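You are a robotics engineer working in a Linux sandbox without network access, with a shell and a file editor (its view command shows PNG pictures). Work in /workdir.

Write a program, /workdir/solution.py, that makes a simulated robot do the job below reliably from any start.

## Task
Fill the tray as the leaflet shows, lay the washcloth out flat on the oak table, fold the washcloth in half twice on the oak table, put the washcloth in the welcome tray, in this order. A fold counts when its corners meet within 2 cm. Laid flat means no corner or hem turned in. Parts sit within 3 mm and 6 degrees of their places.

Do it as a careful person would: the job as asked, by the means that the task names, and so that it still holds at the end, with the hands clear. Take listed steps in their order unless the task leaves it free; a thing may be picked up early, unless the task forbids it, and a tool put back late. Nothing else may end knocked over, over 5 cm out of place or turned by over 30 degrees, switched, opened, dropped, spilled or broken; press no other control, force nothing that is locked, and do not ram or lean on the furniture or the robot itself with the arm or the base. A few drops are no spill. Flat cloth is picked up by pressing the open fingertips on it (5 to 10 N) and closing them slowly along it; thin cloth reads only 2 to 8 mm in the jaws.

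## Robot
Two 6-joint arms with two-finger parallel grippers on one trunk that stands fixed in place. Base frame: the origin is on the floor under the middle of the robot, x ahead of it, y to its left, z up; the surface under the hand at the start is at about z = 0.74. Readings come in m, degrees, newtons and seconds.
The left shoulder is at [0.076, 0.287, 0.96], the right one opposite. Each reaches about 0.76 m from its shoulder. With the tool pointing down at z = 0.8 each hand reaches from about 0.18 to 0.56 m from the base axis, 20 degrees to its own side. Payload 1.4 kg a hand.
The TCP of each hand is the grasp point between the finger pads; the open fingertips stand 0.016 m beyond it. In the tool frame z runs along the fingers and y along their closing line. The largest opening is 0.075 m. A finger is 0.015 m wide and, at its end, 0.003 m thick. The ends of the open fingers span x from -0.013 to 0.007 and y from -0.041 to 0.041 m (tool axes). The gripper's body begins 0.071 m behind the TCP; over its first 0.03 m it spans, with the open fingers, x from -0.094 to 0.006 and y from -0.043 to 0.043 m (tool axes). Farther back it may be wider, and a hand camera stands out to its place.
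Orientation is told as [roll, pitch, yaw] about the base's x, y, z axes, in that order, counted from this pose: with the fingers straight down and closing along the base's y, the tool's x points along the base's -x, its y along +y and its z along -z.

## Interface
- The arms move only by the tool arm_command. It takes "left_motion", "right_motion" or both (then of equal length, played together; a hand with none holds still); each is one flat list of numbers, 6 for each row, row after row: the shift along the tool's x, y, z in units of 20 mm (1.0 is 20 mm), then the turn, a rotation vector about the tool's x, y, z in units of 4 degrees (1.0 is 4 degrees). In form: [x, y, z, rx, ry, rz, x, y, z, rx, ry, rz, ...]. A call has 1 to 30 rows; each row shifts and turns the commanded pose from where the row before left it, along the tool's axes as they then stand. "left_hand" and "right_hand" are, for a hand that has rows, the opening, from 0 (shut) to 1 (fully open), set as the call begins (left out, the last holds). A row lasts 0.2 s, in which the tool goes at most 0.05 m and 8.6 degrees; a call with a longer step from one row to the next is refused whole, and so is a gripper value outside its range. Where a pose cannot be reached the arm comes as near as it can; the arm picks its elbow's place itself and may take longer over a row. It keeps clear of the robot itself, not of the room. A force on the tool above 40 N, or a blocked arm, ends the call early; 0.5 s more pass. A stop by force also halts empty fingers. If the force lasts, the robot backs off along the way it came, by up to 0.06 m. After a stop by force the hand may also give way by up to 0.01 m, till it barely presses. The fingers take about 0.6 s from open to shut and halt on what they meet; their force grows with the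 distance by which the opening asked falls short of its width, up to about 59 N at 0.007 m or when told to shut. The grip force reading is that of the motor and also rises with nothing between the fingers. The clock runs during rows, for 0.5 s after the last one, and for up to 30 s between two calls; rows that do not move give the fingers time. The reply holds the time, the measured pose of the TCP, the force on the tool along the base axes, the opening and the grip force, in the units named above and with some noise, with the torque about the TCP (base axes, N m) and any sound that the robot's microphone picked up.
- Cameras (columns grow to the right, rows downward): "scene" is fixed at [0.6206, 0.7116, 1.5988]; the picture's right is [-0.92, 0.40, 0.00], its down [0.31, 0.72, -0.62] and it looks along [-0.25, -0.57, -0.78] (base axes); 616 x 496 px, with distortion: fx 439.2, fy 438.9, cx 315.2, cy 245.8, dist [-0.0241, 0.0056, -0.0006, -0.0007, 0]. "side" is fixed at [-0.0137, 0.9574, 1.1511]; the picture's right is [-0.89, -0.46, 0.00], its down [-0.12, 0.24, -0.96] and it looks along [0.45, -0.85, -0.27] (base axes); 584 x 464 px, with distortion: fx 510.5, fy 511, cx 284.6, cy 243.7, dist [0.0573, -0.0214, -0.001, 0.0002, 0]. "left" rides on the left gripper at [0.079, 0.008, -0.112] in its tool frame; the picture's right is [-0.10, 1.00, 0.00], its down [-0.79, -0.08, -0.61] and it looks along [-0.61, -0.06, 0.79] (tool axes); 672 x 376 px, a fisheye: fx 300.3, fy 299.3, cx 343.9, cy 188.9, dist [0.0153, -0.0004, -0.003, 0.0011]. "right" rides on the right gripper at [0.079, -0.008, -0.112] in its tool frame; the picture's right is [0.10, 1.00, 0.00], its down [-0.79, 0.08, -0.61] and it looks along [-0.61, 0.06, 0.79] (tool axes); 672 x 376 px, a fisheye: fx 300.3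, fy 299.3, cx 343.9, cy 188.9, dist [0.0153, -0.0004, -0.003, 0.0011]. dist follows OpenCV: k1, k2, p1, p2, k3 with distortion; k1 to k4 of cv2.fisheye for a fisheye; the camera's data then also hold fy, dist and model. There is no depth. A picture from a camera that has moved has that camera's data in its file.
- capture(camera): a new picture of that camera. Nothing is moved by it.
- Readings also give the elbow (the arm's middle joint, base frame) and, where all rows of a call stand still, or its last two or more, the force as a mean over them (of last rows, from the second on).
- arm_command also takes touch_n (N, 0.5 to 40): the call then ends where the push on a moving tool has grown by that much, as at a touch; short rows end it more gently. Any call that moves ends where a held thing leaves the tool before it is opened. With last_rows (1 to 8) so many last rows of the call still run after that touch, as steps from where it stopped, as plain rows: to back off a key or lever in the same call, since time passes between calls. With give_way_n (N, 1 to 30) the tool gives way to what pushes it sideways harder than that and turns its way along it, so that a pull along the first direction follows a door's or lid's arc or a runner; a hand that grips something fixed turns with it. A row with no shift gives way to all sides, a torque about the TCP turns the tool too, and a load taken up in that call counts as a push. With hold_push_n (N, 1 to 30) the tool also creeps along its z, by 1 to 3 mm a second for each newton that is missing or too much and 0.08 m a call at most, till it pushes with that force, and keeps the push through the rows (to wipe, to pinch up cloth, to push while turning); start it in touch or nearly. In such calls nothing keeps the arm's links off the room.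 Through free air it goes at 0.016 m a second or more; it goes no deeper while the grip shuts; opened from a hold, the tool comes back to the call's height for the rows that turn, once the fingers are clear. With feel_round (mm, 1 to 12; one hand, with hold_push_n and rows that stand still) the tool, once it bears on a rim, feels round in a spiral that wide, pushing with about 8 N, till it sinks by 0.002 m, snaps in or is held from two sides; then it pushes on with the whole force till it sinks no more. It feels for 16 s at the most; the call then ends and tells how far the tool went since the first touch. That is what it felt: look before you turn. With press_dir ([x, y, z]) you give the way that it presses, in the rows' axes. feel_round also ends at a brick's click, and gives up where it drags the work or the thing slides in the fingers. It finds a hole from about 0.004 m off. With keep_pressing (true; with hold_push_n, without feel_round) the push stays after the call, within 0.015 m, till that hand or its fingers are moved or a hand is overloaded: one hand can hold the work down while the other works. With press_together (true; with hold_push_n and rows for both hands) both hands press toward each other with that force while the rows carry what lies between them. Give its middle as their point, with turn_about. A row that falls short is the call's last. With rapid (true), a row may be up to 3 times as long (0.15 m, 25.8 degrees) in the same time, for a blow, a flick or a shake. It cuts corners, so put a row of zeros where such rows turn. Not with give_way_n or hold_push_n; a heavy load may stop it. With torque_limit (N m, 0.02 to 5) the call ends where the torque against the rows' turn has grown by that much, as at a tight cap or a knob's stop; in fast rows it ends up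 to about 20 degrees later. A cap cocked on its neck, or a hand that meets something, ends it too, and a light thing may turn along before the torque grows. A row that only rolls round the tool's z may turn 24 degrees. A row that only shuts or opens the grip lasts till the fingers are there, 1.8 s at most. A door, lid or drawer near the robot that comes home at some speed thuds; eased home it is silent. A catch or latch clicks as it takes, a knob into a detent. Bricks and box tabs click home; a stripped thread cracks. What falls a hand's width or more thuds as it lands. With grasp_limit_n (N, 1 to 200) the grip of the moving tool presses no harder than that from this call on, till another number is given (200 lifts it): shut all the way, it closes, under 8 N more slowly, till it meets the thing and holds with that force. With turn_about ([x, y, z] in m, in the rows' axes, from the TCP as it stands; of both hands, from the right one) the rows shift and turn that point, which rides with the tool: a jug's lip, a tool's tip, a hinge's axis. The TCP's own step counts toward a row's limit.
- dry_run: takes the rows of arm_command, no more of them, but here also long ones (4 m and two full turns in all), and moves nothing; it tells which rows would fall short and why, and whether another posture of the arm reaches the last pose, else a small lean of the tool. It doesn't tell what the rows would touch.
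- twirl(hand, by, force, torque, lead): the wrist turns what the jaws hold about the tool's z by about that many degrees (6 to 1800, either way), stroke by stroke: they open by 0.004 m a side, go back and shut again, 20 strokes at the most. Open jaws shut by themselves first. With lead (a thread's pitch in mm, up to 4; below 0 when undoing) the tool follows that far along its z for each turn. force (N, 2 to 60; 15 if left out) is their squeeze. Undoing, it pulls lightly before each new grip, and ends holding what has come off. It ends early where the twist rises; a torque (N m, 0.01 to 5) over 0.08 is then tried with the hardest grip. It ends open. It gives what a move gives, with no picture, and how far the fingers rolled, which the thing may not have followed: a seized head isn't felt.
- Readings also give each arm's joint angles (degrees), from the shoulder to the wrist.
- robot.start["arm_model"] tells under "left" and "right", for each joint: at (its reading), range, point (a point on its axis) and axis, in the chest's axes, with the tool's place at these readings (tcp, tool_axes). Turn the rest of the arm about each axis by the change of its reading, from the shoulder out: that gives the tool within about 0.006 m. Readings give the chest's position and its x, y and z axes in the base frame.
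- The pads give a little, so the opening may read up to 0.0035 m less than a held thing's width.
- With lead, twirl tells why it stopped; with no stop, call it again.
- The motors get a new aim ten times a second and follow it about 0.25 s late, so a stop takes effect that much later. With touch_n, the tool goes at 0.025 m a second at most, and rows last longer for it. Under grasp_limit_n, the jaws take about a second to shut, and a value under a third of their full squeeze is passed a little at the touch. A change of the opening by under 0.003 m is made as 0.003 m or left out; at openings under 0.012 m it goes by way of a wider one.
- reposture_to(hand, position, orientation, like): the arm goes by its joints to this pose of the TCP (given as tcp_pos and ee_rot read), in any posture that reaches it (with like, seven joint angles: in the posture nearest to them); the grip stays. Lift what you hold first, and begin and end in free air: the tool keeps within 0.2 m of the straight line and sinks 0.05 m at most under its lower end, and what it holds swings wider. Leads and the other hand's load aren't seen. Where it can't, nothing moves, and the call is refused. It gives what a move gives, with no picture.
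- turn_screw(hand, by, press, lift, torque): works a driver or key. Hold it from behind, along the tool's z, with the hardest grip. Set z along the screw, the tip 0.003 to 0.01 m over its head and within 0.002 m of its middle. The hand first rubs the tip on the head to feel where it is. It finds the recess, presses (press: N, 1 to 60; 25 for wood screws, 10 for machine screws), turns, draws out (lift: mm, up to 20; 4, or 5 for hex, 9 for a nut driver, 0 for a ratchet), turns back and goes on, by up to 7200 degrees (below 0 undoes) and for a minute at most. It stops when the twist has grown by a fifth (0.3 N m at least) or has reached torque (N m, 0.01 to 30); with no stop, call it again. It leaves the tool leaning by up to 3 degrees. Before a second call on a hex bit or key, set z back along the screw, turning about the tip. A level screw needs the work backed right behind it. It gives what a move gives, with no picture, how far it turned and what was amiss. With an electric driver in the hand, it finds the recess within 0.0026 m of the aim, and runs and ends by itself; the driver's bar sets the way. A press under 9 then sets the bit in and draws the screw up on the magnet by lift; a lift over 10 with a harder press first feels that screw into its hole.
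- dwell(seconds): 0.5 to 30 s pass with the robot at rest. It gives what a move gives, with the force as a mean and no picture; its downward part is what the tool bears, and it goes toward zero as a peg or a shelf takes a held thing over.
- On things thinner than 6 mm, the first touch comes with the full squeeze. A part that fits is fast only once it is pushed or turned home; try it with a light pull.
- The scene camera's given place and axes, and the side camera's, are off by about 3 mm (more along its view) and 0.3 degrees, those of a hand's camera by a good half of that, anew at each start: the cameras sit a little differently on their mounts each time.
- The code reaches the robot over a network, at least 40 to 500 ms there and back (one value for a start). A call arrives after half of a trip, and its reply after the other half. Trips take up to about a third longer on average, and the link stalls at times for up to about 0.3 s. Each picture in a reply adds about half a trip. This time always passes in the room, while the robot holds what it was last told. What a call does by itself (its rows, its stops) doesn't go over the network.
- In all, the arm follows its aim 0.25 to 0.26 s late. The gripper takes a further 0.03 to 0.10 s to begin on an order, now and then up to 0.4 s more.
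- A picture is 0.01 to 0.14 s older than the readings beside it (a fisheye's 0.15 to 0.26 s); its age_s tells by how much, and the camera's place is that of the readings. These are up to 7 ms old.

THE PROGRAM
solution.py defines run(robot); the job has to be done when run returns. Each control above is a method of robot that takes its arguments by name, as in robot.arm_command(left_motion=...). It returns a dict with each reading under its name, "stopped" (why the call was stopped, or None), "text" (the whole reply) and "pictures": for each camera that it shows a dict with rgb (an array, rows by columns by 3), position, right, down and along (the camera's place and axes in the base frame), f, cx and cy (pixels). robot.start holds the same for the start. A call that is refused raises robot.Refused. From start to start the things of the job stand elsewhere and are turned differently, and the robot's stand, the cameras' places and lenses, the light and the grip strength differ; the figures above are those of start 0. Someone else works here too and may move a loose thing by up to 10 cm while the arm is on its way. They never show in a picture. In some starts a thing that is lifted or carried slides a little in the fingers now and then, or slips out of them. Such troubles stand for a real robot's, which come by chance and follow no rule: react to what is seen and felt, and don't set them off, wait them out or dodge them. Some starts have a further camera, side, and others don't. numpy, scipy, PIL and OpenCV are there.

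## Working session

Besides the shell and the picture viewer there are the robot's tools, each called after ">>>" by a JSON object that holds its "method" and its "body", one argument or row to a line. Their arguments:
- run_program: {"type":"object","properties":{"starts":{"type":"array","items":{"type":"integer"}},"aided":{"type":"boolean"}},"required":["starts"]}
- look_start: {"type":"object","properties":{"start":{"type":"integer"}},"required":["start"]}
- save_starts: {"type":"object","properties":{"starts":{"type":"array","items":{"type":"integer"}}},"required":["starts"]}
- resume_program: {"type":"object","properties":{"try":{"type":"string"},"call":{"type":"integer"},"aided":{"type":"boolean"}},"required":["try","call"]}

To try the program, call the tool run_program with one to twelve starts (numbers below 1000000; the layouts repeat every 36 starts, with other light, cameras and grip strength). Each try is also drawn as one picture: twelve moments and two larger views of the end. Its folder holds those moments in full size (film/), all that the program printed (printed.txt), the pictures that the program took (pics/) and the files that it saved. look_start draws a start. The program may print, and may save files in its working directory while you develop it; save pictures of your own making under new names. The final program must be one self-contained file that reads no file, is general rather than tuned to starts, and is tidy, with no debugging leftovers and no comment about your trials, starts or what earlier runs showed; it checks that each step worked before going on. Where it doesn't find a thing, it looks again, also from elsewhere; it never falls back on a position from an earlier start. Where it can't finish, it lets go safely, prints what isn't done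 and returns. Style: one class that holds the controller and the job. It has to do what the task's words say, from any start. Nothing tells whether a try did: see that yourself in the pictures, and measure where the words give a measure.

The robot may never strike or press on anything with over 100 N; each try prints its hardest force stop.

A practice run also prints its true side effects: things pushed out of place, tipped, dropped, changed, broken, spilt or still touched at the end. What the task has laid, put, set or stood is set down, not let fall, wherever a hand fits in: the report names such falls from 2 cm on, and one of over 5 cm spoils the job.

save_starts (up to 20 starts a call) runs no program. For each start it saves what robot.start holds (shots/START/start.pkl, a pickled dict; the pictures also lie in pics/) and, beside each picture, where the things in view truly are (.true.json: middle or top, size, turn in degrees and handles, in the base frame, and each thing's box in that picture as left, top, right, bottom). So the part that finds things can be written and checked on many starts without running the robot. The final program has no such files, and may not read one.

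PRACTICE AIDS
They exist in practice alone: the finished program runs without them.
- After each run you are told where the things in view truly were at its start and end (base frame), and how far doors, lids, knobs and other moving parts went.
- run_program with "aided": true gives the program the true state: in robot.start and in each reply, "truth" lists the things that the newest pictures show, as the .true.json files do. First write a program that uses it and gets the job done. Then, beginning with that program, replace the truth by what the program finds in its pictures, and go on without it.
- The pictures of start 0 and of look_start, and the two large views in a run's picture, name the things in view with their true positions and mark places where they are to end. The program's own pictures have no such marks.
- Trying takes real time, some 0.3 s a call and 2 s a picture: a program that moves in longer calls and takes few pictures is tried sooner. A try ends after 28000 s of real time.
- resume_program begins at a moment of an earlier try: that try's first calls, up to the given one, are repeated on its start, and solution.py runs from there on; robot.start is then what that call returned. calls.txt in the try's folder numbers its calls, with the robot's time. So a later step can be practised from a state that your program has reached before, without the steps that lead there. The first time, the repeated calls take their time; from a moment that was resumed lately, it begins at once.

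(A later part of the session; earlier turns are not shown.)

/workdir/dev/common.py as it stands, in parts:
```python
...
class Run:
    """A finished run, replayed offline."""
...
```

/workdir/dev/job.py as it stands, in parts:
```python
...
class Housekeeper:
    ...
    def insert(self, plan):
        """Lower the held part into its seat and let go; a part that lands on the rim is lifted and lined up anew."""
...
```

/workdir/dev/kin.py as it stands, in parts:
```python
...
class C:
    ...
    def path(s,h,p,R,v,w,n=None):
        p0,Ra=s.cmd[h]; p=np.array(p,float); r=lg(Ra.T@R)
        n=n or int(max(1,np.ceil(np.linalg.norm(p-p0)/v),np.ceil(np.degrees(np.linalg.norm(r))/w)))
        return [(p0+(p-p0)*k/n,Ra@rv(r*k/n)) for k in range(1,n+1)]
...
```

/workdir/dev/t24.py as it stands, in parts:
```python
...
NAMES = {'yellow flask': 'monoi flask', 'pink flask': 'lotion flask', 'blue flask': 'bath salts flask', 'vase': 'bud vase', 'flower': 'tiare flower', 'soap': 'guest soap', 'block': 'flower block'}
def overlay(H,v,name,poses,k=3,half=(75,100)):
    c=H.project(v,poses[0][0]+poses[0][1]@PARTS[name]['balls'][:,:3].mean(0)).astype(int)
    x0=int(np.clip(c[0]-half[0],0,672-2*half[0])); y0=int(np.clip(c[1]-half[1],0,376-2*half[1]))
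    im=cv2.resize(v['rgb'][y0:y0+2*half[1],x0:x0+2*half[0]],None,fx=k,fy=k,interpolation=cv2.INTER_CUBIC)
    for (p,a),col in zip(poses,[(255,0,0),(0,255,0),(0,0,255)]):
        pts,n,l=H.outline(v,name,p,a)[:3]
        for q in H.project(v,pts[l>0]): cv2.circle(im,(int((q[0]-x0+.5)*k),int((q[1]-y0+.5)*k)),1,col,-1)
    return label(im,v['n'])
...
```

>>> {"method": "run_program", "body": {
  "starts": [1,2,3,4,7,8,9,11],
  "aided": true
}}

```text
start 1: the program ran to its end; ended at 646 s after 337 calls; force stops 0; side effects: none; picture: runs/019_start1/film.png
truly, at the start (base frame, m): monoi flask middle [0.455, -0.381, 0.779], turned 1.0 degrees; lotion flask middle [0.398, -0.388, 0.779], turned -7.0 degrees; bath salts flask middle [0.281, -0.31, 0.779], turned -104.0 degrees; guest soap middle [0.535, -0.388, 0.752], turned -165.0 degrees; bud vase middle [0.626, -0.401, 0.764], turned -44.0 degrees; tiare flower middle [0.675, 0.135, 0.751], turned -84.0 degrees; washcloth middle [0.449, 0.02, 0.758], its own corners [[0.414, 0.113, 0.743], [0.476, 0.035, 0.743], [0.573, -0.05, 0.743], [0.416, 0.014, 0.768]], 33% lying open; oak table top [0.625, 0.325, 0.74], turned -90.0 degrees; welcome tray top [0.433, -0.225, 0.746], turned -90.0 degrees
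truly, at the end (base frame, m): monoi flask middle [0.602, -0.155, 0.785], turned 21.0 degrees; lotion flask middle [0.602, -0.201, 0.785], turned 13.0 degrees; bath salts flask middle [0.602, -0.249, 0.785], turned -64.0 degrees; guest soap middle [0.555, -0.225, 0.764], turned -91.0 degrees; bud vase middle [0.602, -0.295, 0.77], turned -35.0 degrees; tiare flower middle [0.675, 0.135, 0.751], turned -84.0 degrees; washcloth middle [0.449, 0.02, 0.758], its own corners [[0.414, 0.113, 0.743], [0.476, 0.035, 0.743], [0.573, -0.05, 0.743], [0.416, 0.014, 0.768]], 33% lying open; oak table top [0.625, 0.325, 0.74], turned -90.0 degrees; welcome tray top [0.433, -0.225, 0.746], turned -90.0 degrees; orange t-shirt middle [0.512, 0.549, 0.766], its own corners (two of the hem, then the upper outer ends) [[0.53, 0.541, 0.741], [0.496, 0.599, 0.741], [0.474, 0.636, 0.745], [0.579, 0.476, 0.741]], the middle of its top edge [0.512, 0.664, 0.741], 24% lying open
seated 5 yell [0 0 0 0] pink [0 1 0 0] blue [0 0 0 0] vase [0 0 0 0] flow [ 73 430 -32  75] soap [0 0 0 0]
cpu 38.1 t 645.0 calls 337

start 2: the program ran to its end; ended at 434 s after 301 calls; force stops 0; side effects: none; picture: runs/019_start2/film.png
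truly, at the start (base frame, m): monoi flask middle [0.57, -0.413, 0.779], turned -4.0 degrees; lotion flask middle [0.284, -0.101, 0.779], turned 36.0 degrees; bath salts flask middle [0.321, -0.497, 0.779], turned 110.0 degrees; guest soap middle [0.409, -0.483, 0.752], turned -86.0 degrees; bud vase middle [0.503, -0.156, 0.764], turned 74.0 degrees; tiare flower middle [0.622, -0.193, 0.751], turned -72.0 degrees; washcloth middle [0.376, -0.016, 0.758], its own corners [[0.353, 0.076, 0.743], [0.408, -0.004, 0.743], [0.492, -0.113, 0.743], [0.249, -0.022, 0.743]], 34% lying open; oak table top [0.525, 0.225, 0.74], turned -90.0 degrees; welcome tray top [0.333, -0.325, 0.746], turned -90.0 degrees; welcome tray middle [0.38, -0.325, 0.751], turned -90.0 degrees; flower block middle [0.575, -0.095, 0.754], turned -90.0 degrees
truly, at the end (base frame, m): monoi flask middle [0.499, -0.255, 0.785], turned 18.0 degrees; lotion flask middle [0.499, -0.303, 0.785], turned -7.0 degrees; bath salts flask middle [0.5, -0.348, 0.785], turned 150.0 degrees; guest soap middle [0.453, -0.325, 0.764], turned -89.0 degrees; bud vase middle [0.501, -0.395, 0.77], turned 48.0 degrees; tiare flower middle [0.543, -0.255, 0.751], turned -125.0 degrees; washcloth middle [0.376, -0.016, 0.758], its own corners [[0.353, 0.076, 0.743], [0.408, -0.004, 0.743], [0.492, -0.113, 0.743], [0.249, -0.022, 0.743]], 34% lying open; oak table top [0.525, 0.225, 0.74], turned -90.0 degrees; welcome tray top [0.331, -0.326, 0.746], turned -90.0 degrees; orange t-shirt middle [0.412, 0.449, 0.766], its own corners (two of the hem, then the upper outer ends) [[0.43, 0.441, 0.741], [0.396, 0.5, 0.741], [0.374, 0.536, 0.745], [0.479, 0.376, 0.741]], the middle of its top edge [0.412, 0.564, 0.741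], 24% lying open; welcome tray middle [0.378, -0.326, 0.751], turned -90.0 degrees
seated 5 yell [-1  1  0  0] pink [-1  0  0  0] blue [0 2 0 0] vase [1 1 0 0] flow [ 43 141 -32  75] soap [0 1 0 0]
cpu 36.7 t 434.1 calls 301

start 3: the program ran to its end; ended at 1140 s after 504 calls; force stops 0; side effects: none; picture: runs/019_start3/film.png
truly, at the start (base frame, m): monoi flask middle [0.4, -0.434, 0.779], turned -123.0 degrees; lotion flask middle [0.262, -0.445, 0.779], turned -99.0 degrees; bath salts flask middle [0.325, -0.434, 0.779], turned -59.0 degrees; guest soap middle [0.528, -0.428, 0.752], turned -97.0 degrees; bud vase middle [0.577, -0.147, 0.764], turned 54.0 degrees; tiare flower middle [0.489, 0.011, 0.751], turned -36.0 degrees; washcloth middle [0.308, 0.011, 0.76], its own corners [[0.263, 0.103, 0.743], [0.347, 0.028, 0.743], [0.437, -0.069, 0.764], [0.189, -0.02, 0.743]], 35% lying open; oak table top [0.525, 0.275, 0.74], turned -90.0 degrees; welcome tray top [0.333, -0.275, 0.746], turned -90.0 degrees; flower block middle [0.53, -0.051, 0.754], turned -88.0 degrees; welcome tray middle [0.38, -0.275, 0.751], turned -90.0 degrees
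truly, at the end (base frame, m): monoi flask middle [0.507, -0.204, 0.785], turned -95.0 degrees; lotion flask middle [0.504, -0.252, 0.785], turned -60.0 degrees; bath salts flask middle [0.503, -0.298, 0.785], turned -32.0 degrees; guest soap middle [0.458, -0.274, 0.764], turned -92.0 degrees; bud vase middle [0.509, -0.35, 0.776], turned 41.0 degrees; tiare flower middle [0.293, -0.308, 0.757], turned 166.0 degrees; washcloth middle [0.308, 0.011, 0.76], its own corners [[0.263, 0.103, 0.743], [0.347, 0.028, 0.743], [0.437, -0.069, 0.764], [0.189, -0.02, 0.743]], 35% lying open; oak table top [0.525, 0.275, 0.74], turned -90.0 degrees; welcome tray top [0.336, -0.27, 0.746], turned -91.0 degrees; orange t-shirt middle [0.412, 0.499, 0.766], its own corners (two of the hem, then the upper outer ends) [[0.43, 0.491, 0.741], [0.396, 0.55, 0.741], [0.374, 0.586, 0.745], [0.479, 0.426, 0.741]], the middle of its top edge [0.412, 0.614, 0.741], 24% lying open; welcome tray middle [0.383, -0.272, 0.751], turned -91.0 degrees
seated 4 yell [1 0 0 0] pink [-1 -1  0  0] blue [-2  0  0  0] vase [ 5 -6  6 30] flow [-211   33  -26   75] soap [ 0 -1  0  0]
cpu 125.5 t 1139.2 calls 504

start 4: the program ran to its end; ended at 463 s after 270 calls; force stops 0; side effects: none; picture: runs/019_start4/film.png
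truly, at the start (base frame, m): monoi flask middle [0.482, -0.322, 0.779], turned -116.0 degrees; lotion flask middle [0.284, -0.327, 0.779], turned 47.0 degrees; bath salts flask middle [0.586, -0.181, 0.779], turned -97.0 degrees; guest soap middle [0.6, -0.246, 0.752], turned 117.0 degrees; bud vase middle [0.61, -0.025, 0.764], turned 6.0 degrees; tiare flower middle [0.448, 0.105, 0.751], turned 158.0 degrees; washcloth middle [0.33, 0.167, 0.76], its own corners [[0.326, 0.258, 0.743], [0.362, 0.157, 0.743], [0.404, 0.041, 0.743], [0.211, 0.188, 0.743]], 34% lying open; oak table top [0.525, 0.375, 0.74], turned -90.0 degrees; welcome tray top [0.333, -0.175, 0.746], turned -90.0 degrees; flower block middle [0.575, 0.055, 0.754], turned -90.0 degrees; welcome tray middle [0.38, -0.175, 0.751], turned -90.0 degrees
truly, at the end (base frame, m): monoi flask middle [0.506, -0.105, 0.785], turned -88.0 degrees; lotion flask middle [0.503, -0.152, 0.785], turned 64.0 degrees; bath salts flask middle [0.501, -0.199, 0.785], turned -139.0 degrees; guest soap middle [0.456, -0.173, 0.764], turned 88.0 degrees; bud vase middle [0.499, -0.246, 0.77], turned -8.0 degrees; tiare flower middle [0.498, -0.247, 0.791], turned 139.0 degrees; washcloth middle [0.33, 0.167, 0.76], its own corners [[0.326, 0.258, 0.743], [0.362, 0.157, 0.743], [0.404, 0.041, 0.743], [0.211, 0.188, 0.743]], 34% lying open; oak table top [0.525, 0.375, 0.74], turned -90.0 degrees; welcome tray top [0.334, -0.168, 0.746], turned -92.0 degrees; orange t-shirt middle [0.412, 0.599, 0.766], its own corners (two of the hem, then the upper outer ends) [[0.43, 0.591, 0.741], [0.396, 0.65, 0.741], [0.374, 0.686, 0.745], [0.478, 0.526, 0.741]], the middle of its top edge [0.412, 0.714, 0.741], 24% lying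 open
seated 5 yell [ 1 -1  0  0] pink [-1 -1  0  0] blue [-1 -1  0  0] vase [-1 -2  0  0] flow [-2 -3  8  7] soap [0 0 0 0]
cpu 37.6 t 463.0 calls 270

start 7: the program ran to its end; ended at 318 s after 250 calls; force stops 0; side effects: none; picture: runs/019_start7/film.png
truly, at the start (base frame, m): monoi flask middle [0.418, -0.475, 0.779], turned 124.0 degrees; lotion flask middle [0.335, -0.492, 0.779], turned 41.0 degrees; bath salts flask middle [0.207, -0.476, 0.779], turned 10.0 degrees; guest soap middle [0.583, -0.286, 0.752], turned 68.0 degrees; bud vase middle [0.463, -0.084, 0.764], turned -96.0 degrees; tiare flower middle [0.527, 0.096, 0.751], turned 52.0 degrees; washcloth middle [0.313, 0.0, 0.763], its own corners [[0.324, 0.094, 0.743], [0.338, -0.008, 0.743], [0.389, -0.053, 0.759], [0.219, 0.063, 0.745]], 24% lying open; oak table top [0.525, 0.225, 0.74], turned -90.0 degrees; welcome tray top [0.333, -0.325, 0.746], turned -90.0 degrees; welcome tray middle [0.38, -0.325, 0.751], turned -90.0 degrees; flower block middle [0.575, -0.095, 0.754], turned -90.0 degrees
truly, at the end (base frame, m): monoi flask middle [0.502, -0.255, 0.785], turned 163.0 degrees; lotion flask middle [0.502, -0.303, 0.785], turned 71.0 degrees; bath salts flask middle [0.501, -0.35, 0.785], turned 91.0 degrees; guest soap middle [0.456, -0.326, 0.764], turned 90.0 degrees; bud vase middle [0.502, -0.396, 0.77], turned -126.0 degrees; tiare flower middle [0.5, -0.397, 0.792], turned 132.0 degrees; washcloth middle [0.313, 0.0, 0.763], its own corners [[0.324, 0.094, 0.743], [0.338, -0.008, 0.743], [0.389, -0.053, 0.759], [0.219, 0.063, 0.745]], 24% lying open; oak table top [0.525, 0.225, 0.74], turned -90.0 degrees; welcome tray top [0.333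, -0.325, 0.746], turned -90.0 degrees; orange t-shirt middle [0.412, 0.449, 0.766], its own corners (two of the hem, then the upper outer ends) [[0.43, 0.441, 0.741], [0.396, 0.5, 0.741], [0.374, 0.536, 0.745], [0.479, 0.376, 0.741]], the middle of its top edge [0.412, 0.564, 0.741], 24% lying open; welcome tray middle [0.38, -0.325, 0.751], turned -90.0 degrees
seated 6 yell [0 0 0 0] pink [ 0 -1  0  0] blue [-1 -1  0  0] vase [ 0 -1  0  0] flow [-2 -2  9  5] soap [ 1 -1  0  0]
cpu 25.3 t 317.8 calls 250

start 8: the program ran to its end; ended at 381 s after 263 calls; force stops 0; side effects: none; picture: runs/019_start8/film.png
truly, at the start (base frame, m): monoi flask middle [0.472, -0.442, 0.779], turned 16.0 degrees; lotion flask middle [0.346, -0.471, 0.779], turned 74.0 degrees; bath salts flask middle [0.276, -0.444, 0.779], turned -56.0 degrees; guest soap middle [0.658, -0.44, 0.752], turned -83.0 degrees; bud vase middle [0.571, -0.329, 0.764], turned -10.0 degrees; tiare flower middle [0.508, -0.021, 0.751], turned -173.0 degrees; washcloth middle [0.312, -0.011, 0.76], its own corners [[0.323, 0.085, 0.743], [0.355, -0.013, 0.743], [0.377, -0.137, 0.771], [0.192, 0.027, 0.743]], 35% lying open; oak table top [0.525, 0.275, 0.74], turned -90.0 degrees; welcome tray top [0.333, -0.275, 0.746], turned -90.0 degrees; flower block middle [0.575, -0.045, 0.754], turned -90.0 degrees; welcome tray middle [0.38, -0.275, 0.751], turned -90.0 degrees
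truly, at the end (base frame, m): monoi flask middle [0.502, -0.205, 0.785], turned 35.0 degrees; lotion flask middle [0.503, -0.253, 0.785], turned 103.0 degrees; bath salts flask middle [0.503, -0.299, 0.785], turned -8.0 degrees; guest soap middle [0.455, -0.275, 0.764], turned -90.0 degrees; bud vase middle [0.502, -0.346, 0.77], turned -14.0 degrees; tiare flower middle [0.514, -0.149, 0.773], turned 170.0 degrees; washcloth middle [0.312, -0.011, 0.76], its own corners [[0.323, 0.085, 0.743], [0.355, -0.013, 0.743], [0.377, -0.137, 0.771], [0.192, 0.027, 0.743]], 35% lying open; oak table top [0.525, 0.275, 0.74], turned -90.0 degrees; welcome tray top [0.333, -0.275, 0.746], turned -90.0 degrees; orange t-shirt middle [0.412, 0.499, 0.766], its own corners (two of the hem, then the upper outer ends) [[0.43, 0.491, 0.741], [0.396, 0.55, 0.741], [0.374, 0.586, 0.745], [0.479, 0.426, 0.741]], the middle of its top edge [0.412, 0.614, 0.741], 24% lying open; welcome tray middle [0.38, -0.275, 0.751], turned -90.0 degrees
seated 5 yell [0 0 0 0] pink [ 1 -1  0  0] blue [1 0 0 0] vase [ 0 -1  0  0] flow [ 12 196 -10 180] soap [0 0 0 0]
cpu 30.2 t 380.4 calls 263

start 9: the program ran to its end; ended at 379 s after 268 calls; force stops 0; side effects: none; picture: runs/019_start9/film.png
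truly, at the start (base frame, m): monoi flask middle [0.438, -0.39, 0.779], turned -59.0 degrees; lotion flask middle [0.285, -0.366, 0.779], turned -159.0 degrees; bath salts flask middle [0.384, -0.42, 0.779], turned 166.0 degrees; guest soap middle [0.578, -0.205, 0.752], turned -10.0 degrees; bud vase middle [0.39, -0.075, 0.764], turned 167.0 degrees; tiare flower middle [0.531, -0.039, 0.751], turned -173.0 degrees; washcloth middle [0.335, 0.091, 0.763], its own corners [[0.311, 0.172, 0.743], [0.364, 0.09, 0.743], [0.448, 0.018, 0.747], [0.216, 0.107, 0.752]], 23% lying open; oak table top [0.525, 0.325, 0.74], turned -90.0 degrees; welcome tray top [0.333, -0.225, 0.746], turned -90.0 degrees; welcome tray middle [0.38, -0.225, 0.751], turned -90.0 degrees; flower block middle [0.575, 0.005, 0.754], turned -90.0 degrees
truly, at the end (base frame, m): monoi flask middle [0.503, -0.155, 0.785], turned -40.0 degrees; lotion flask middle [0.501, -0.201, 0.785], turned -118.0 degrees; bath salts flask middle [0.501, -0.249, 0.785], turned -174.0 degrees; guest soap middle [0.455, -0.226, 0.764], turned -90.0 degrees; bud vase middle [0.501, -0.296, 0.77], turned 141.0 degrees; tiare flower middle [0.5, -0.296, 0.791], turned 141.0 degrees; washcloth middle [0.335, 0.091, 0.763], its own corners [[0.311, 0.172, 0.743], [0.364, 0.09, 0.743], [0.448, 0.018, 0.747], [0.216, 0.107, 0.752]], 23% lying open; oak table top [0.525, 0.325, 0.74], turned -90.0 degrees; welcome tray top [0.333, -0.225, 0.746], turned -90.0 degrees; orange t-shirt middle [0.412, 0.549, 0.766], its own corners (two of the hem, then the upper outer ends) [[0.43, 0.541, 0.741], [0.396, 0.6, 0.741], [0.374, 0.636, 0.745], [0.479, 0.476, 0.741]], the middle of its top edge [0.412, 0.664, 0.741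], 24% lying open; welcome tray middle [0.38, -0.225, 0.751], turned -90.0 degrees
seated 6 yell [1 0 0 0] pink [-1  1  0  0] blue [-1  0  0  0] vase [-1 -1  0  0] flow [-2 -1  8  7] soap [ 0 -1  0  0]
cpu 27.0 t 379.1 calls 268

start 11: the program ran to its end; ended at 679 s after 345 calls; force stops 0; side effects: none; picture: runs/019_start11/film.png
truly, at the start (base frame, m): monoi flask middle [0.467, -0.387, 0.779], turned -178.0 degrees; lotion flask middle [0.309, -0.372, 0.779], turned 171.0 degrees; bath salts flask middle [0.617, -0.367, 0.779], turned -23.0 degrees; guest soap middle [0.585, -0.244, 0.752], turned -172.0 degrees; bud vase middle [0.555, 0.098, 0.764], turned 54.0 degrees; tiare flower middle [0.586, -0.145, 0.751], turned -169.0 degrees; washcloth middle [0.324, 0.032, 0.761], its own corners [[0.337, 0.119, 0.743], [0.343, 0.019, 0.742], [0.397, -0.079, 0.744], [0.25, 0.1, 0.756]], 26% lying open; oak table top [0.525, 0.325, 0.74], turned -90.0 degrees; welcome tray top [0.333, -0.225, 0.746], turned -90.0 degrees; flower block middle [0.575, 0.005, 0.754], turned -90.0 degrees; welcome tray middle [0.38, -0.225, 0.751], turned -90.0 degrees
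truly, at the end (base frame, m): monoi flask middle [0.501, -0.154, 0.785], turned -149.0 degrees; lotion flask middle [0.502, -0.202, 0.785], turned -169.0 degrees; bath salts flask middle [0.501, -0.248, 0.785], turned -13.0 degrees; guest soap middle [0.455, -0.225, 0.764], turned 90.0 degrees; bud vase middle [0.502, -0.295, 0.77], turned 14.0 degrees; tiare flower middle [0.504, -0.295, 0.791], turned 65.0 degrees; washcloth middle [0.324, 0.032, 0.761], its own corners [[0.337, 0.119, 0.743], [0.343, 0.019, 0.742], [0.397, -0.079, 0.744], [0.25, 0.1, 0.756]], 26% lying open; oak table top [0.525, 0.325, 0.74], turned -90.0 degrees; welcome tray top [0.333, -0.225, 0.746], turned -90.0 degrees; orange t-shirt middle [0.412, 0.549, 0.766], its own corners (two of the hem, then the upper outer ends) [[0.43, 0.541, 0.741], [0.396, 0.6, 0.741], [0.374, 0.636, 0.745], [0.478, 0.476, 0.741]], the middle of its top edge [0.412, 0.664, 0.741], 24% lying open; welcome tray middle [0.38, -0.225, 0.751], turned -90.0 degrees
seated 5 yell [-1  1  0  0] pink [0 0 0 0] blue [-1  1  0  0] vase [0 0 0 0] flow [2 0 8 0] soap [0 0 0 0]
cpu 64.0 t 678.8 calls 345
```

```bash
cd /workdir/runs; for s in 7 9; do echo == $s; grep -v "track\|  load 1" 019_start$s/notes.txt | cut -c1-130 | sed 's/ t=[0-9]*//' | awk '/plan flower True/{f=1} f' | head -30; done; echo; grep -h "insert\|true" 019_start{1,2,4,8}/notes.txt | grep -B1 "insert" | grep -v "^--" | paste - - | sed 's/ t=[0-9]*//g; s/  */ /g' | cut -c1-150 | grep -v flower | head -30
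```

```text
== 7
[186] plan flower True right 1.48 pitch -39.99 yaw 40.42
[203]   load 2 [ 1.9 -0.2 -3.3] [ 0.1  0.2 -0.1] w 39.4
[204]    miss [-1.1618  3.3217 -1.6741]
[205]    miss [ 0.6124 -0.3257  0.9046]
[206]    true [-2. -1. 46.  1.] -> [-1. -1. 32.  1.]
[207] insert flower 0 at [ -0.5853  -0.2722 -10.4056] 0.1485 0.8593
[208]    true [-1. -1. 32.  1.] -> [2. 0. 9. 2.]
[209]    true [2. 0. 9. 2.] -> [6. 2. 9. 7.]
[209] left 0.007577
[214] sits flower 0.9541 [-0.24   -0.046   5.9249] 1.492
[219] sits flower 0.3234 [-0.0735  0.0603  3.5061] 1.974
[219] plan soap True right 1.039 pitch -24.99 yaw 0.305
[235]    miss [-0.0367  3.8625  0.6879]
[236]    miss [-1.7792  0.1689 -2.1612]
[237]    miss [ 1.5918 -1.3596  0.9613]
[238]    miss [ 1.1111 -0.0296  0.0626]
[239]    miss [ 0.8513 -0.2127  0.0598]
[240]    true [ 0. -2. 13.  1.] -> [ 1. -1.  3.  1.]
[241] insert soap 0 at [-1.1101  1.0368 -6.0795] 0.4114 1
[242]    true [ 1. -1.  3.  1.] -> [ 1. -1.  3.  1.]
[243]    true [ 1. -1.  3.  1.] -> [ 1. -1.  3.  1.]
[243] left 0.002733
[248] sits soap 0.9394 [ 0.2731 -0.6272  2.405 ] 1.075
== 9
[212] plan flower True right 1.367 pitch -39.98 yaw 38.99
[228]   load 2 [ 0.8 -0.1 -0.9] [ 0.   1.2 -0. ] w 39.7
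[229]    miss [-0.032   1.2697 -1.2777]
[230]    miss [-0.6697  1.1796 -0.0913]
[231]    miss [ 1.3271 -1.4407  0.7118]
[232]    miss [-0.6174  1.0132 -1.2813]
[233]    miss [-0.5297  0.2265 -0.2898]
[234]    true [ 0.  0. 48.  1.] -> [-1.  1. 31.  1.]
[235] insert flower 0 at [ -1.2817  -0.2738 -12.8404] 0.5386 0.849
[236]    true [-1.  1. 31.  1.] -> [4. 2. 9. 4.]
[237]    true [4. 2. 9. 4.] -> [ 7.  3. 10. 10.]
[237] left 0.005656
[241] sits flower 0.6631 [-0.493   0.5612  0.1828] 3.419
[241] plan soap True right 1.193 pitch -20.01 yaw -0.6483
[257]    miss [1.2829 0.8438 0.7561]
[258]    miss [-0.8949 -0.3772 -1.5426]
[259]    miss [0.1982 0.2131 0.0503]
[260]    true [ 0. -2. 13.  0.] -> [ 0. -1.  0.  0.]
[261] insert soap 0 at [-1.2831  0.2072 -8.8008] 0.1795 0.9975
[261] left 0.0009175
[266] sits soap 0.9432 [0.1303 0.612  1.7651] 0.9466

[120] true [-1. 0. 23. 0.] -> [-1. 0. 7. 0.]	[121] insert yellow flask 0 at [-1.3181 1.458 -9.4003] 1.102 0.818
[144] true [-3. -0. 22. 1.] -> [-1. -0. 9. 1.]	[145] insert pink flask 0 at [-0.1408 1.8742 -7.8823] 0.3071 0.849
[171] true [-1. -1. 17. 1.] -> [-1. -0. 6. 1.]	[172] insert blue flask 0 at [-1.2738 1.7792 -8.2074] 0.3451 0.919
[195] true [-4. 0. 22. 3.] -> [-5. 0. 15. 3.]	[196] insert vase 0 at [-1.4521 -0.6889 -2.2935] 0.5406 0.5004
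[230] true [-5. -1. 25. 4.] -> [-5. -1. 15. 4.]	[231] insert vase 0 at [-1.1939 1.3157 -0.439 ] 0.47 0.4126
[242] true [-1. 0. 19. 4.] -> [-1. 0. 15. 4.]	[243] insert vase 1 at [-1.9664 -0.3794 0.1329] 2.46 0.4358
[252] true [-3. 0. 22. 4.] -> [-1. 0. 15. 6.]	[253] insert vase 2 at [ 0.1883 0.5436 -8.0654] 1.626 0.2877
[329] true [-1. 0. 13. 0.] -> [0. 0. 0. 0.]	[330] insert soap 0 at [-1.4094 0.3975 -8.4873] 0.5689 0.9276
[182] true [ 2. 1. 22. 0.] -> [0. 2. 1. 0.]	[183] insert yellow flask 0 at [ -1.6445 -0.7396 -13.8879] 2.464 0.7358
[208] true [-4. -1. 21. 2.] -> [-2. 1. 9. 2.]	[209] insert pink flask 0 at [ 0.2747 0.8244 -8.5781] 0.5904 0.9099
[234] true [-1. 1. 19. 0.] -> [-1. 2. 3. 0.]	[235] insert blue flask 0 at [ -1.5177 -0.0335 -10.3016] 0.6136 0.8501
[260] true [-5. -2. 22. 3.] -> [-4. -2. 16. 3.]	[261] insert vase 0 at [-0.0802 -0.1374 -8.0525] 0.8432 0.3219
[293] true [ 0. 1. 13. 1.] -> [1. 1. 0. 1.]	[294] insert soap 0 at [-0.3045 0.7466 -8.2444] 0.2301 0.8634
[80] true [-2. -1. 19. 1.] -> [-1. -0. 5. 1.]	[81] insert yellow flask 0 at [ -0.4281 -0.3309 -11.3318] 0.5663 0.7626
[104] true [-1. -0. 20. 0.] -> [ 0. -0. 5. 0.]	[105] insert pink flask 0 at [-0.8901 0.8152 -9.9174] 0.3395 0.8392
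[126] true [-2. -1. 23. 1.] -> [-1. -1. 5. 1.]	[127] insert blue flask 0 at [ -0.4454 0.6421 -11.4708] 0.6685 0.9035
[153] true [-8. -3. 27. 2.] -> [-6. -2. 16. 2.]	[154] insert vase 0 at [ 1.4196 0.6682 -7.4829] 0.4541 0.6056
[262] true [-1. -1. 15. 0.] -> [ 0. -0. 0. 0.]	[263] insert soap 0 at [-0.6919 1.9624 -9.3039] 0.5417 0.8331
[128] true [-1. 1. 19. 1.] -> [0. 1. 4. 1.]	[129] insert yellow flask 0 at [ -1.1688 0.6 -11.1774] 1.948 0.8184
[154] true [ 1. -0. 18. 2.] -> [ 0. -0. 3. 2.]	[155] insert pink flask 0 at [ -1.1973 1.0496 -11.1488] 0.5339 0.8868
[181] true [ 0. -0. 19. 1.] -> [0. 1. 3. 1.]	[182] insert blue flask 0 at [ -0.6641 0.7323 -11.4071] 0.9601 0.9036
[208] true [-5. -3. 21. 4.] -> [-5. -2. 15. 4.]	[209] insert vase 0 at [ 0.1134 0.8439 -8.5027] 0.5442 0.3339
[255] true [-1. -1. 15. 1.] -> [0. 0. 0. 1.]	[256] insert soap 0 at [-0.1905 1.1398 -9.0035] 0.4954 0.912
```

```bash
cd /workdir/dev; for s in 1 4 8; do awk '/plan vase True/{f=1} f' ../runs/019_start$s/notes.txt | grep -v miss | head -9 | cut -c1-110; done; sed -i 's/try: H.check_load(v)/try: H.check_load(v)/' t24.py; python3 - <<'E'
import sys; sys.path.insert(0,'/workdir/dev')
from common import *
for s in (1,4,8):
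    R=Run(f'019_start{s}'); print(s,[(e['n'],e['tag'][:4]) for e in R.looks if 'vase' in e['tag']][:9])
E
```

```text
[178 t=361] plan vase True right 0.5599 pitch -24.95 yaw -0.3712
[180 t=363]   track vase True [1.8 0.3 0. ] err [0.4 1.8 0.1]
[182 t=365]   track vase True [0.4 0.3 0. ] err [0.8 2.1 0.1]
[187 t=373]   track vase True [ 0.5 -0.1  0. ] err [ 2.3  1.  -0.9]
[191 t=379]   load 1 [-0.3 -0.  -0.8] [ 0.  -0.3 -0. ] w 28.9
[193 t=382]   load 1 [-1.4  0.2  1. ] [-0. -2.  0.] w 28.9
[195 t=386]    true [-4.  0. 22.  3.] -> [-5.  0. 15.  3.]
[196 t=386] insert vase 0 at [-1.4521 -0.6889 -2.2935] 0.5406 0.5004
[197 t=389]    true [-5.  0. 15.  3.] -> [-8.  0. 16.  3.]
[133 t=214] plan vase True right 1.025 pitch -39.97 yaw -0.2105
[135 t=216]   track vase True [-2.1  0.9  0. ] err [-1.4  1.6 -1.1]
[137 t=218]   track vase True [ 1.6 -1.3  0. ] err [ 0.2  0.3 -1.1]
[142 t=224]   track vase True [ 1.7 -1.6  0. ] err [ 2.9  1.7 -1.1]
[146 t=229]   load 1 [-0.   0.2  1.5] [-0.  -0.9 -0. ] w 28.9
[148 t=231]   load 1 [1.9 0.6 3.3] [-0.1 -0.2  0.1] w 28.9
[153 t=239]    true [-8. -3. 27.  2.] -> [-6. -2. 16.  2.]
[154 t=239] insert vase 0 at [ 1.4196  0.6682 -7.4829] 0.4541 0.6056
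[155 t=240]    true [-6. -2. 16.  2.] -> [-1. -1.  6.  1.]
[189 t=288] plan vase True right 0.5513 pitch -24.98 yaw -0.1402
[191 t=289]   track vase True [ 1.3 -0.7  0. ] err [ 1.1 -0.9 -0.2]
[193 t=291]   track vase True [0.2 0.4 0. ] err [ 1.3 -0.5 -0.2]
[198 t=296]   track vase True [-0.9 -1.   0. ] err [ 1.4  1.5 -0.2]
[202 t=301]   load 1 [-0.1  0.2  1.2] [-0.1 -0.9  0. ] w 28.7
[204 t=302]   load 1 [-1.6  0.2  1.2] [-0.1 -2.3  0. ] w 28.7
[208 t=308]    true [-5. -3. 21.  4.] -> [-5. -2. 15.  4.]
[209 t=308] insert vase 0 at [ 0.1134  0.8439 -8.5027] 0.5442 0.3339
[210 t=310]    true [-5. -2. 15.  4.] -> [-4. -2. 15.  4.]
1 [(180, 'take'), (182, 'take'), (187, 'take'), (191, 'seat'), (193, 'seat'), (196, 'seat'), (198, 'seat'), (201, 'lay '), (207, 'lay ')]
4 [(135, 'take'), (137, 'take'), (142, 'take'), (146, 'seat'), (148, 'seat'), (154, 'seat'), (159, 'seat')]
8 [(191, 'take'), (193, 'take'), (198, 'take'), (202, 'seat'), (204, 'seat'), (209, 'seat'), (215, 'seat')]
```

```bash
cd /workdir/dev; sed -i 's/half=(75,100)/half=(75,85)/' t24.py; python3 t24.py 019_start1:191,193,196 019_start4:146,148,154 019_start8:204,209
```

```text
the vase has slipped
```

View /workdir/v/a.png

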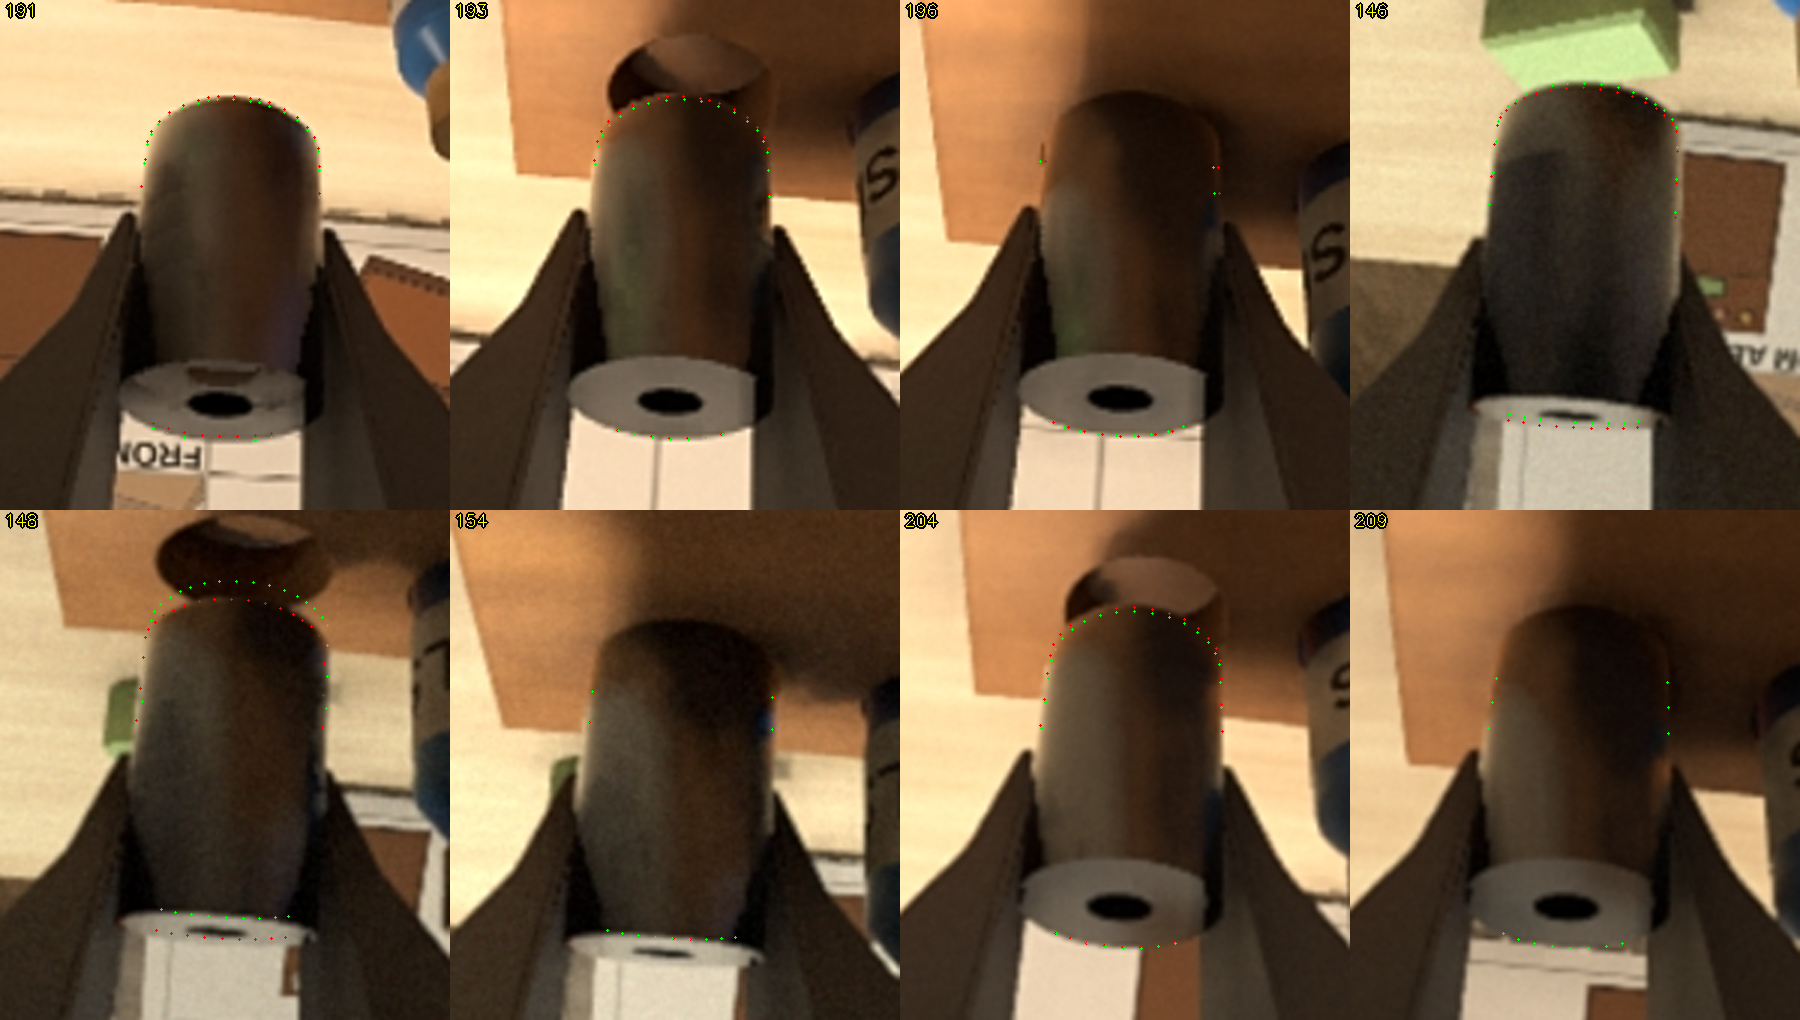

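```bash
cd /workdir/runs; f(){ grep -v "miss \|track .* True\|  load 1" 019_start$1/notes.txt | sed 's/ t=[0-9]*//; s/  */ /g' | cut -c1-100; }; echo == 1; f 1 | grep -v "true\|insert\|left \|sits\|flask" | head -24 | paste -sd'|'; echo == 2; f 2 | grep -v "true\|insert\|left \|sits\|flask"| head -30 | paste -sd'|'; echo == 3; f 3 | awk '/plan vase/{f=1} f' | head -42 | paste -sd'|'; echo == 8;  f 8 | awk '/plan flower True/{f=1} f' | head -14 | paste -sd'|'; echo == 11;  f 11 | awk '/plan flower True/{f=1} f' | head -30 | paste -sd'|'
```

```text
== 1
[37] missing ['block']|[40] track flower False [0. 0. 0.] err [-0.2 0. -0.6]|[40] search flower|[46] track flower False [0. 0. 0.] err [-2.6 -1.7 -0.9]|[46] search flower|[52] track flower False [0. 0. 0.] err [-0.1 -0.3 -0.7]|[52] search flower|[58] track flower False [0. 0. 0.] err [-0.7 -2.2 -0.8]|[58] search flower|[64] track flower False [0. 0. 0.] err [0.5 0.9 0.2]|[64] search flower|[72] track flower False [0. 0. 0.] err [-4.2 -1.4 0.5]|[73] search flower|[81] track flower False [0. 0. 0.] err [-3.6 -0.9 0.6]|[82] search flower|[88] track flower False [0. 0. 0.] err [-3.4 -1.6 -1. ]|[88] search flower|[98] track flower False [0. 0. 0.] err [-2.9 -0.5 0.3]|[178] plan vase True right 0.5599 pitch -24.95 yaw -0.3712|[198] the vase has slipped|[208] search vase|[214] plan vase True right 0.5467 pitch -24.92 yaw -0.2493|[238] load 2 [ 2.9 -0.7 -2.9] [ 0.2 1.7 -0.1] w 28.9|[262] track flower False [0. 0. 0.] err [-5.5 0.3 0.3]
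== 2
[37] missing ['vase', 'block']|[37] plan flower False right 2.078 pitch -25 yaw 93.77|[44] track flower False [0. 0. 0.] err [1.5 2.6 0.5]|[48] the flower has slipped|[57] search flower|[61] plan flower False right 2.687 pitch -20 yaw 94.09|[65] track flower False [0. 0. 0.] err [72.8 51.6 1.2]|[66] search flower|[74] plan flower False right 2.406 pitch 5 yaw -80.44|[82] track flower False [0. 0. 0.] err [-0.4 1.9 -1.6]|[86] the flower has slipped|[95] search flower|[99] plan flower False right 2.28 pitch 5 yaw -107.7|[107] track flower False [0. 0. 0.] err [-0.4 1.3 -0.1]|[111] the flower has slipped|[120] search flower|[124] plan flower False right 2.421 pitch 5 yaw -109.3|[133] track flower False [0. 0. 0.] err [-0.1 3.1 -1.7]|[137] the flower has slipped|[146] search flower|[150] search vase|[242] plan vase True right 0.562 pitch -24.91 yaw 0.3499|[272] no plan flower|[272] GAVE UP the flower is not in its place|[272] plan soap True right 0.7056 pitch -25.01 yaw 0.1295
== 3
[138] plan vase True right 0.5585 pitch -25 yaw -0.272|[159] true [-3. -1. 25. 2.] -> [-3. -1. 16. 2.]|[160] insert vase 0 at [ 0.095 0.2076 -1.7382] 1.738 0.6029|[161] true [-3. -1. 16. 2.] -> [-8. -1. 21. 3.]|[168] true [-4. -2. 27. 10.] -> [-4. -1. 14. 10.]|[169] insert vase 1 at [ 0.2229 -0.0551 -4.4101] 0.2028 0.4635|[170] true [-4. -1. 14. 10.] -> [-6. -1. 23. 11.]|[176] load 2 [ 1.3 -0.1 -1.7] [-0. 1. 0.] w 28.9|[181] true [-3. -2. 27. 3.] -> [-4. -1. 15. 4.]|[182] insert vase 2 at [-1.8531 -0.4886 -7.1223] 1.167 0.3091|[183] true [-4. -1. 15. 4.] -> [ 1. -1. 12. 14.]|[184] true [ 1. -1. 12. 14.] -> [ 6. 0. 7. 21.]|[184] left 0.0002362|[189] sits vase 0.4764 [-0.1038 0.8097 2.6221] 2.243|[194] sits vase 0.5396 [1.3161 0.4144 4.5869] 3.642|[194] search vase|[258] the vase is not to be seen|[258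] search vase|[266] plan vase False right 5.18 pitch -20 yaw 101.5|[269] track vase False [0. 0. 0.] err [ 60.9 35.1 -22.7]|[269] search vase|[332] the vase is not to be seen|[332] search vase|[377] the vase is not to be seen|[377] search vase|[429] the vase is not to be seen|[429] search vase|[444] plan vase False left 5.238 pitch 43.08 yaw 30.49|[446] the left arm was stopped on its way|[446] search vase|[447] the left arm was stopped on its way|[447] search vase|[448] the left arm was stopped on its way|[448] GAVE UP the vase is not in its place|[448] plan flower True right 1.208 pitch -34.99 yaw 39.67|[463] the place of the flower is not to be seen|[464] true [ 2. -1. 61. 2.] -> [ 1. 1. 78. 3.]|[473] search flower|[477] no plan flower|[477] GAVE UP the flower is not in its place|[477] plan soap True right 0.7378 pitch -25 yaw -1.777|[494] true [ 0. -1. 15. 0.] -> [ 0. -1. 3. 0.]
== 8
[216] plan flower True right 1.274 pitch -25.01 yaw 29.7|[230] search flower|[235] no plan flower|[235] GAVE UP the flower is not in its place|[235] plan soap True right 1.982 pitch -25 yaw -0.2891|[255] true [-1. -1. 15. 1.] -> [0. 0. 0. 1.]|[256] insert soap 0 at [-0.1905 1.1398 -9.0035] 0.4954 0.912|[256] left -3.761e-05|[261] sits soap 0.9563 [0.1962 0.5557 0.6938] 1.015
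== 11
[194] plan flower True right 3.837 pitch -59.99 yaw -10.35|[213] load 2 [ 3. -0.1 -4.2] [-0.1 2.1 0.1] w 39.5|[215] true [-1. -1. 49. 0.] -> [-1. -1. 34. 0.]|[216] insert flower 0 at [ -0.8835 0.6483 -11.4933] 0.1697 0.9956|[217] true [-2. -1. 34. 0.] -> [3. 0. 9. 1.]|[218] true [3. 0. 9. 1.] -> [5. 0. 9. 5.]|[218] left 0.005127|[223] sits flower 0.8687 [0.0587 0.465 6.3322] 2.416|[228] sits flower 0.9661 [-0.105 0.0255 8.1479] 1.326|[228] search flower|[270] the flower is not to be seen|[270] search flower|[276] plan flower False left 6.497 pitch 7.832 yaw -34.11|[279] track flower False [0. 0. 0.] err [208.8 303.8 -39.9]|[279] search flower|[319] no plan flower|[319] GAVE UP the flower is not in its place|[319] plan soap True right 2.223 pitch -15.09 yaw -0.2147|[337] true [ 1. 0. 13. 1.] -> [0. 0. 0. 1.]|[338] insert soap 0 at [-0.9906 0.0025 -8.6804] 0.1109 0.9911|[338] left 0.0007238|[343] sits soap 0.9753 [-0.0051 -0.3695 1.1251] 0.5464
```

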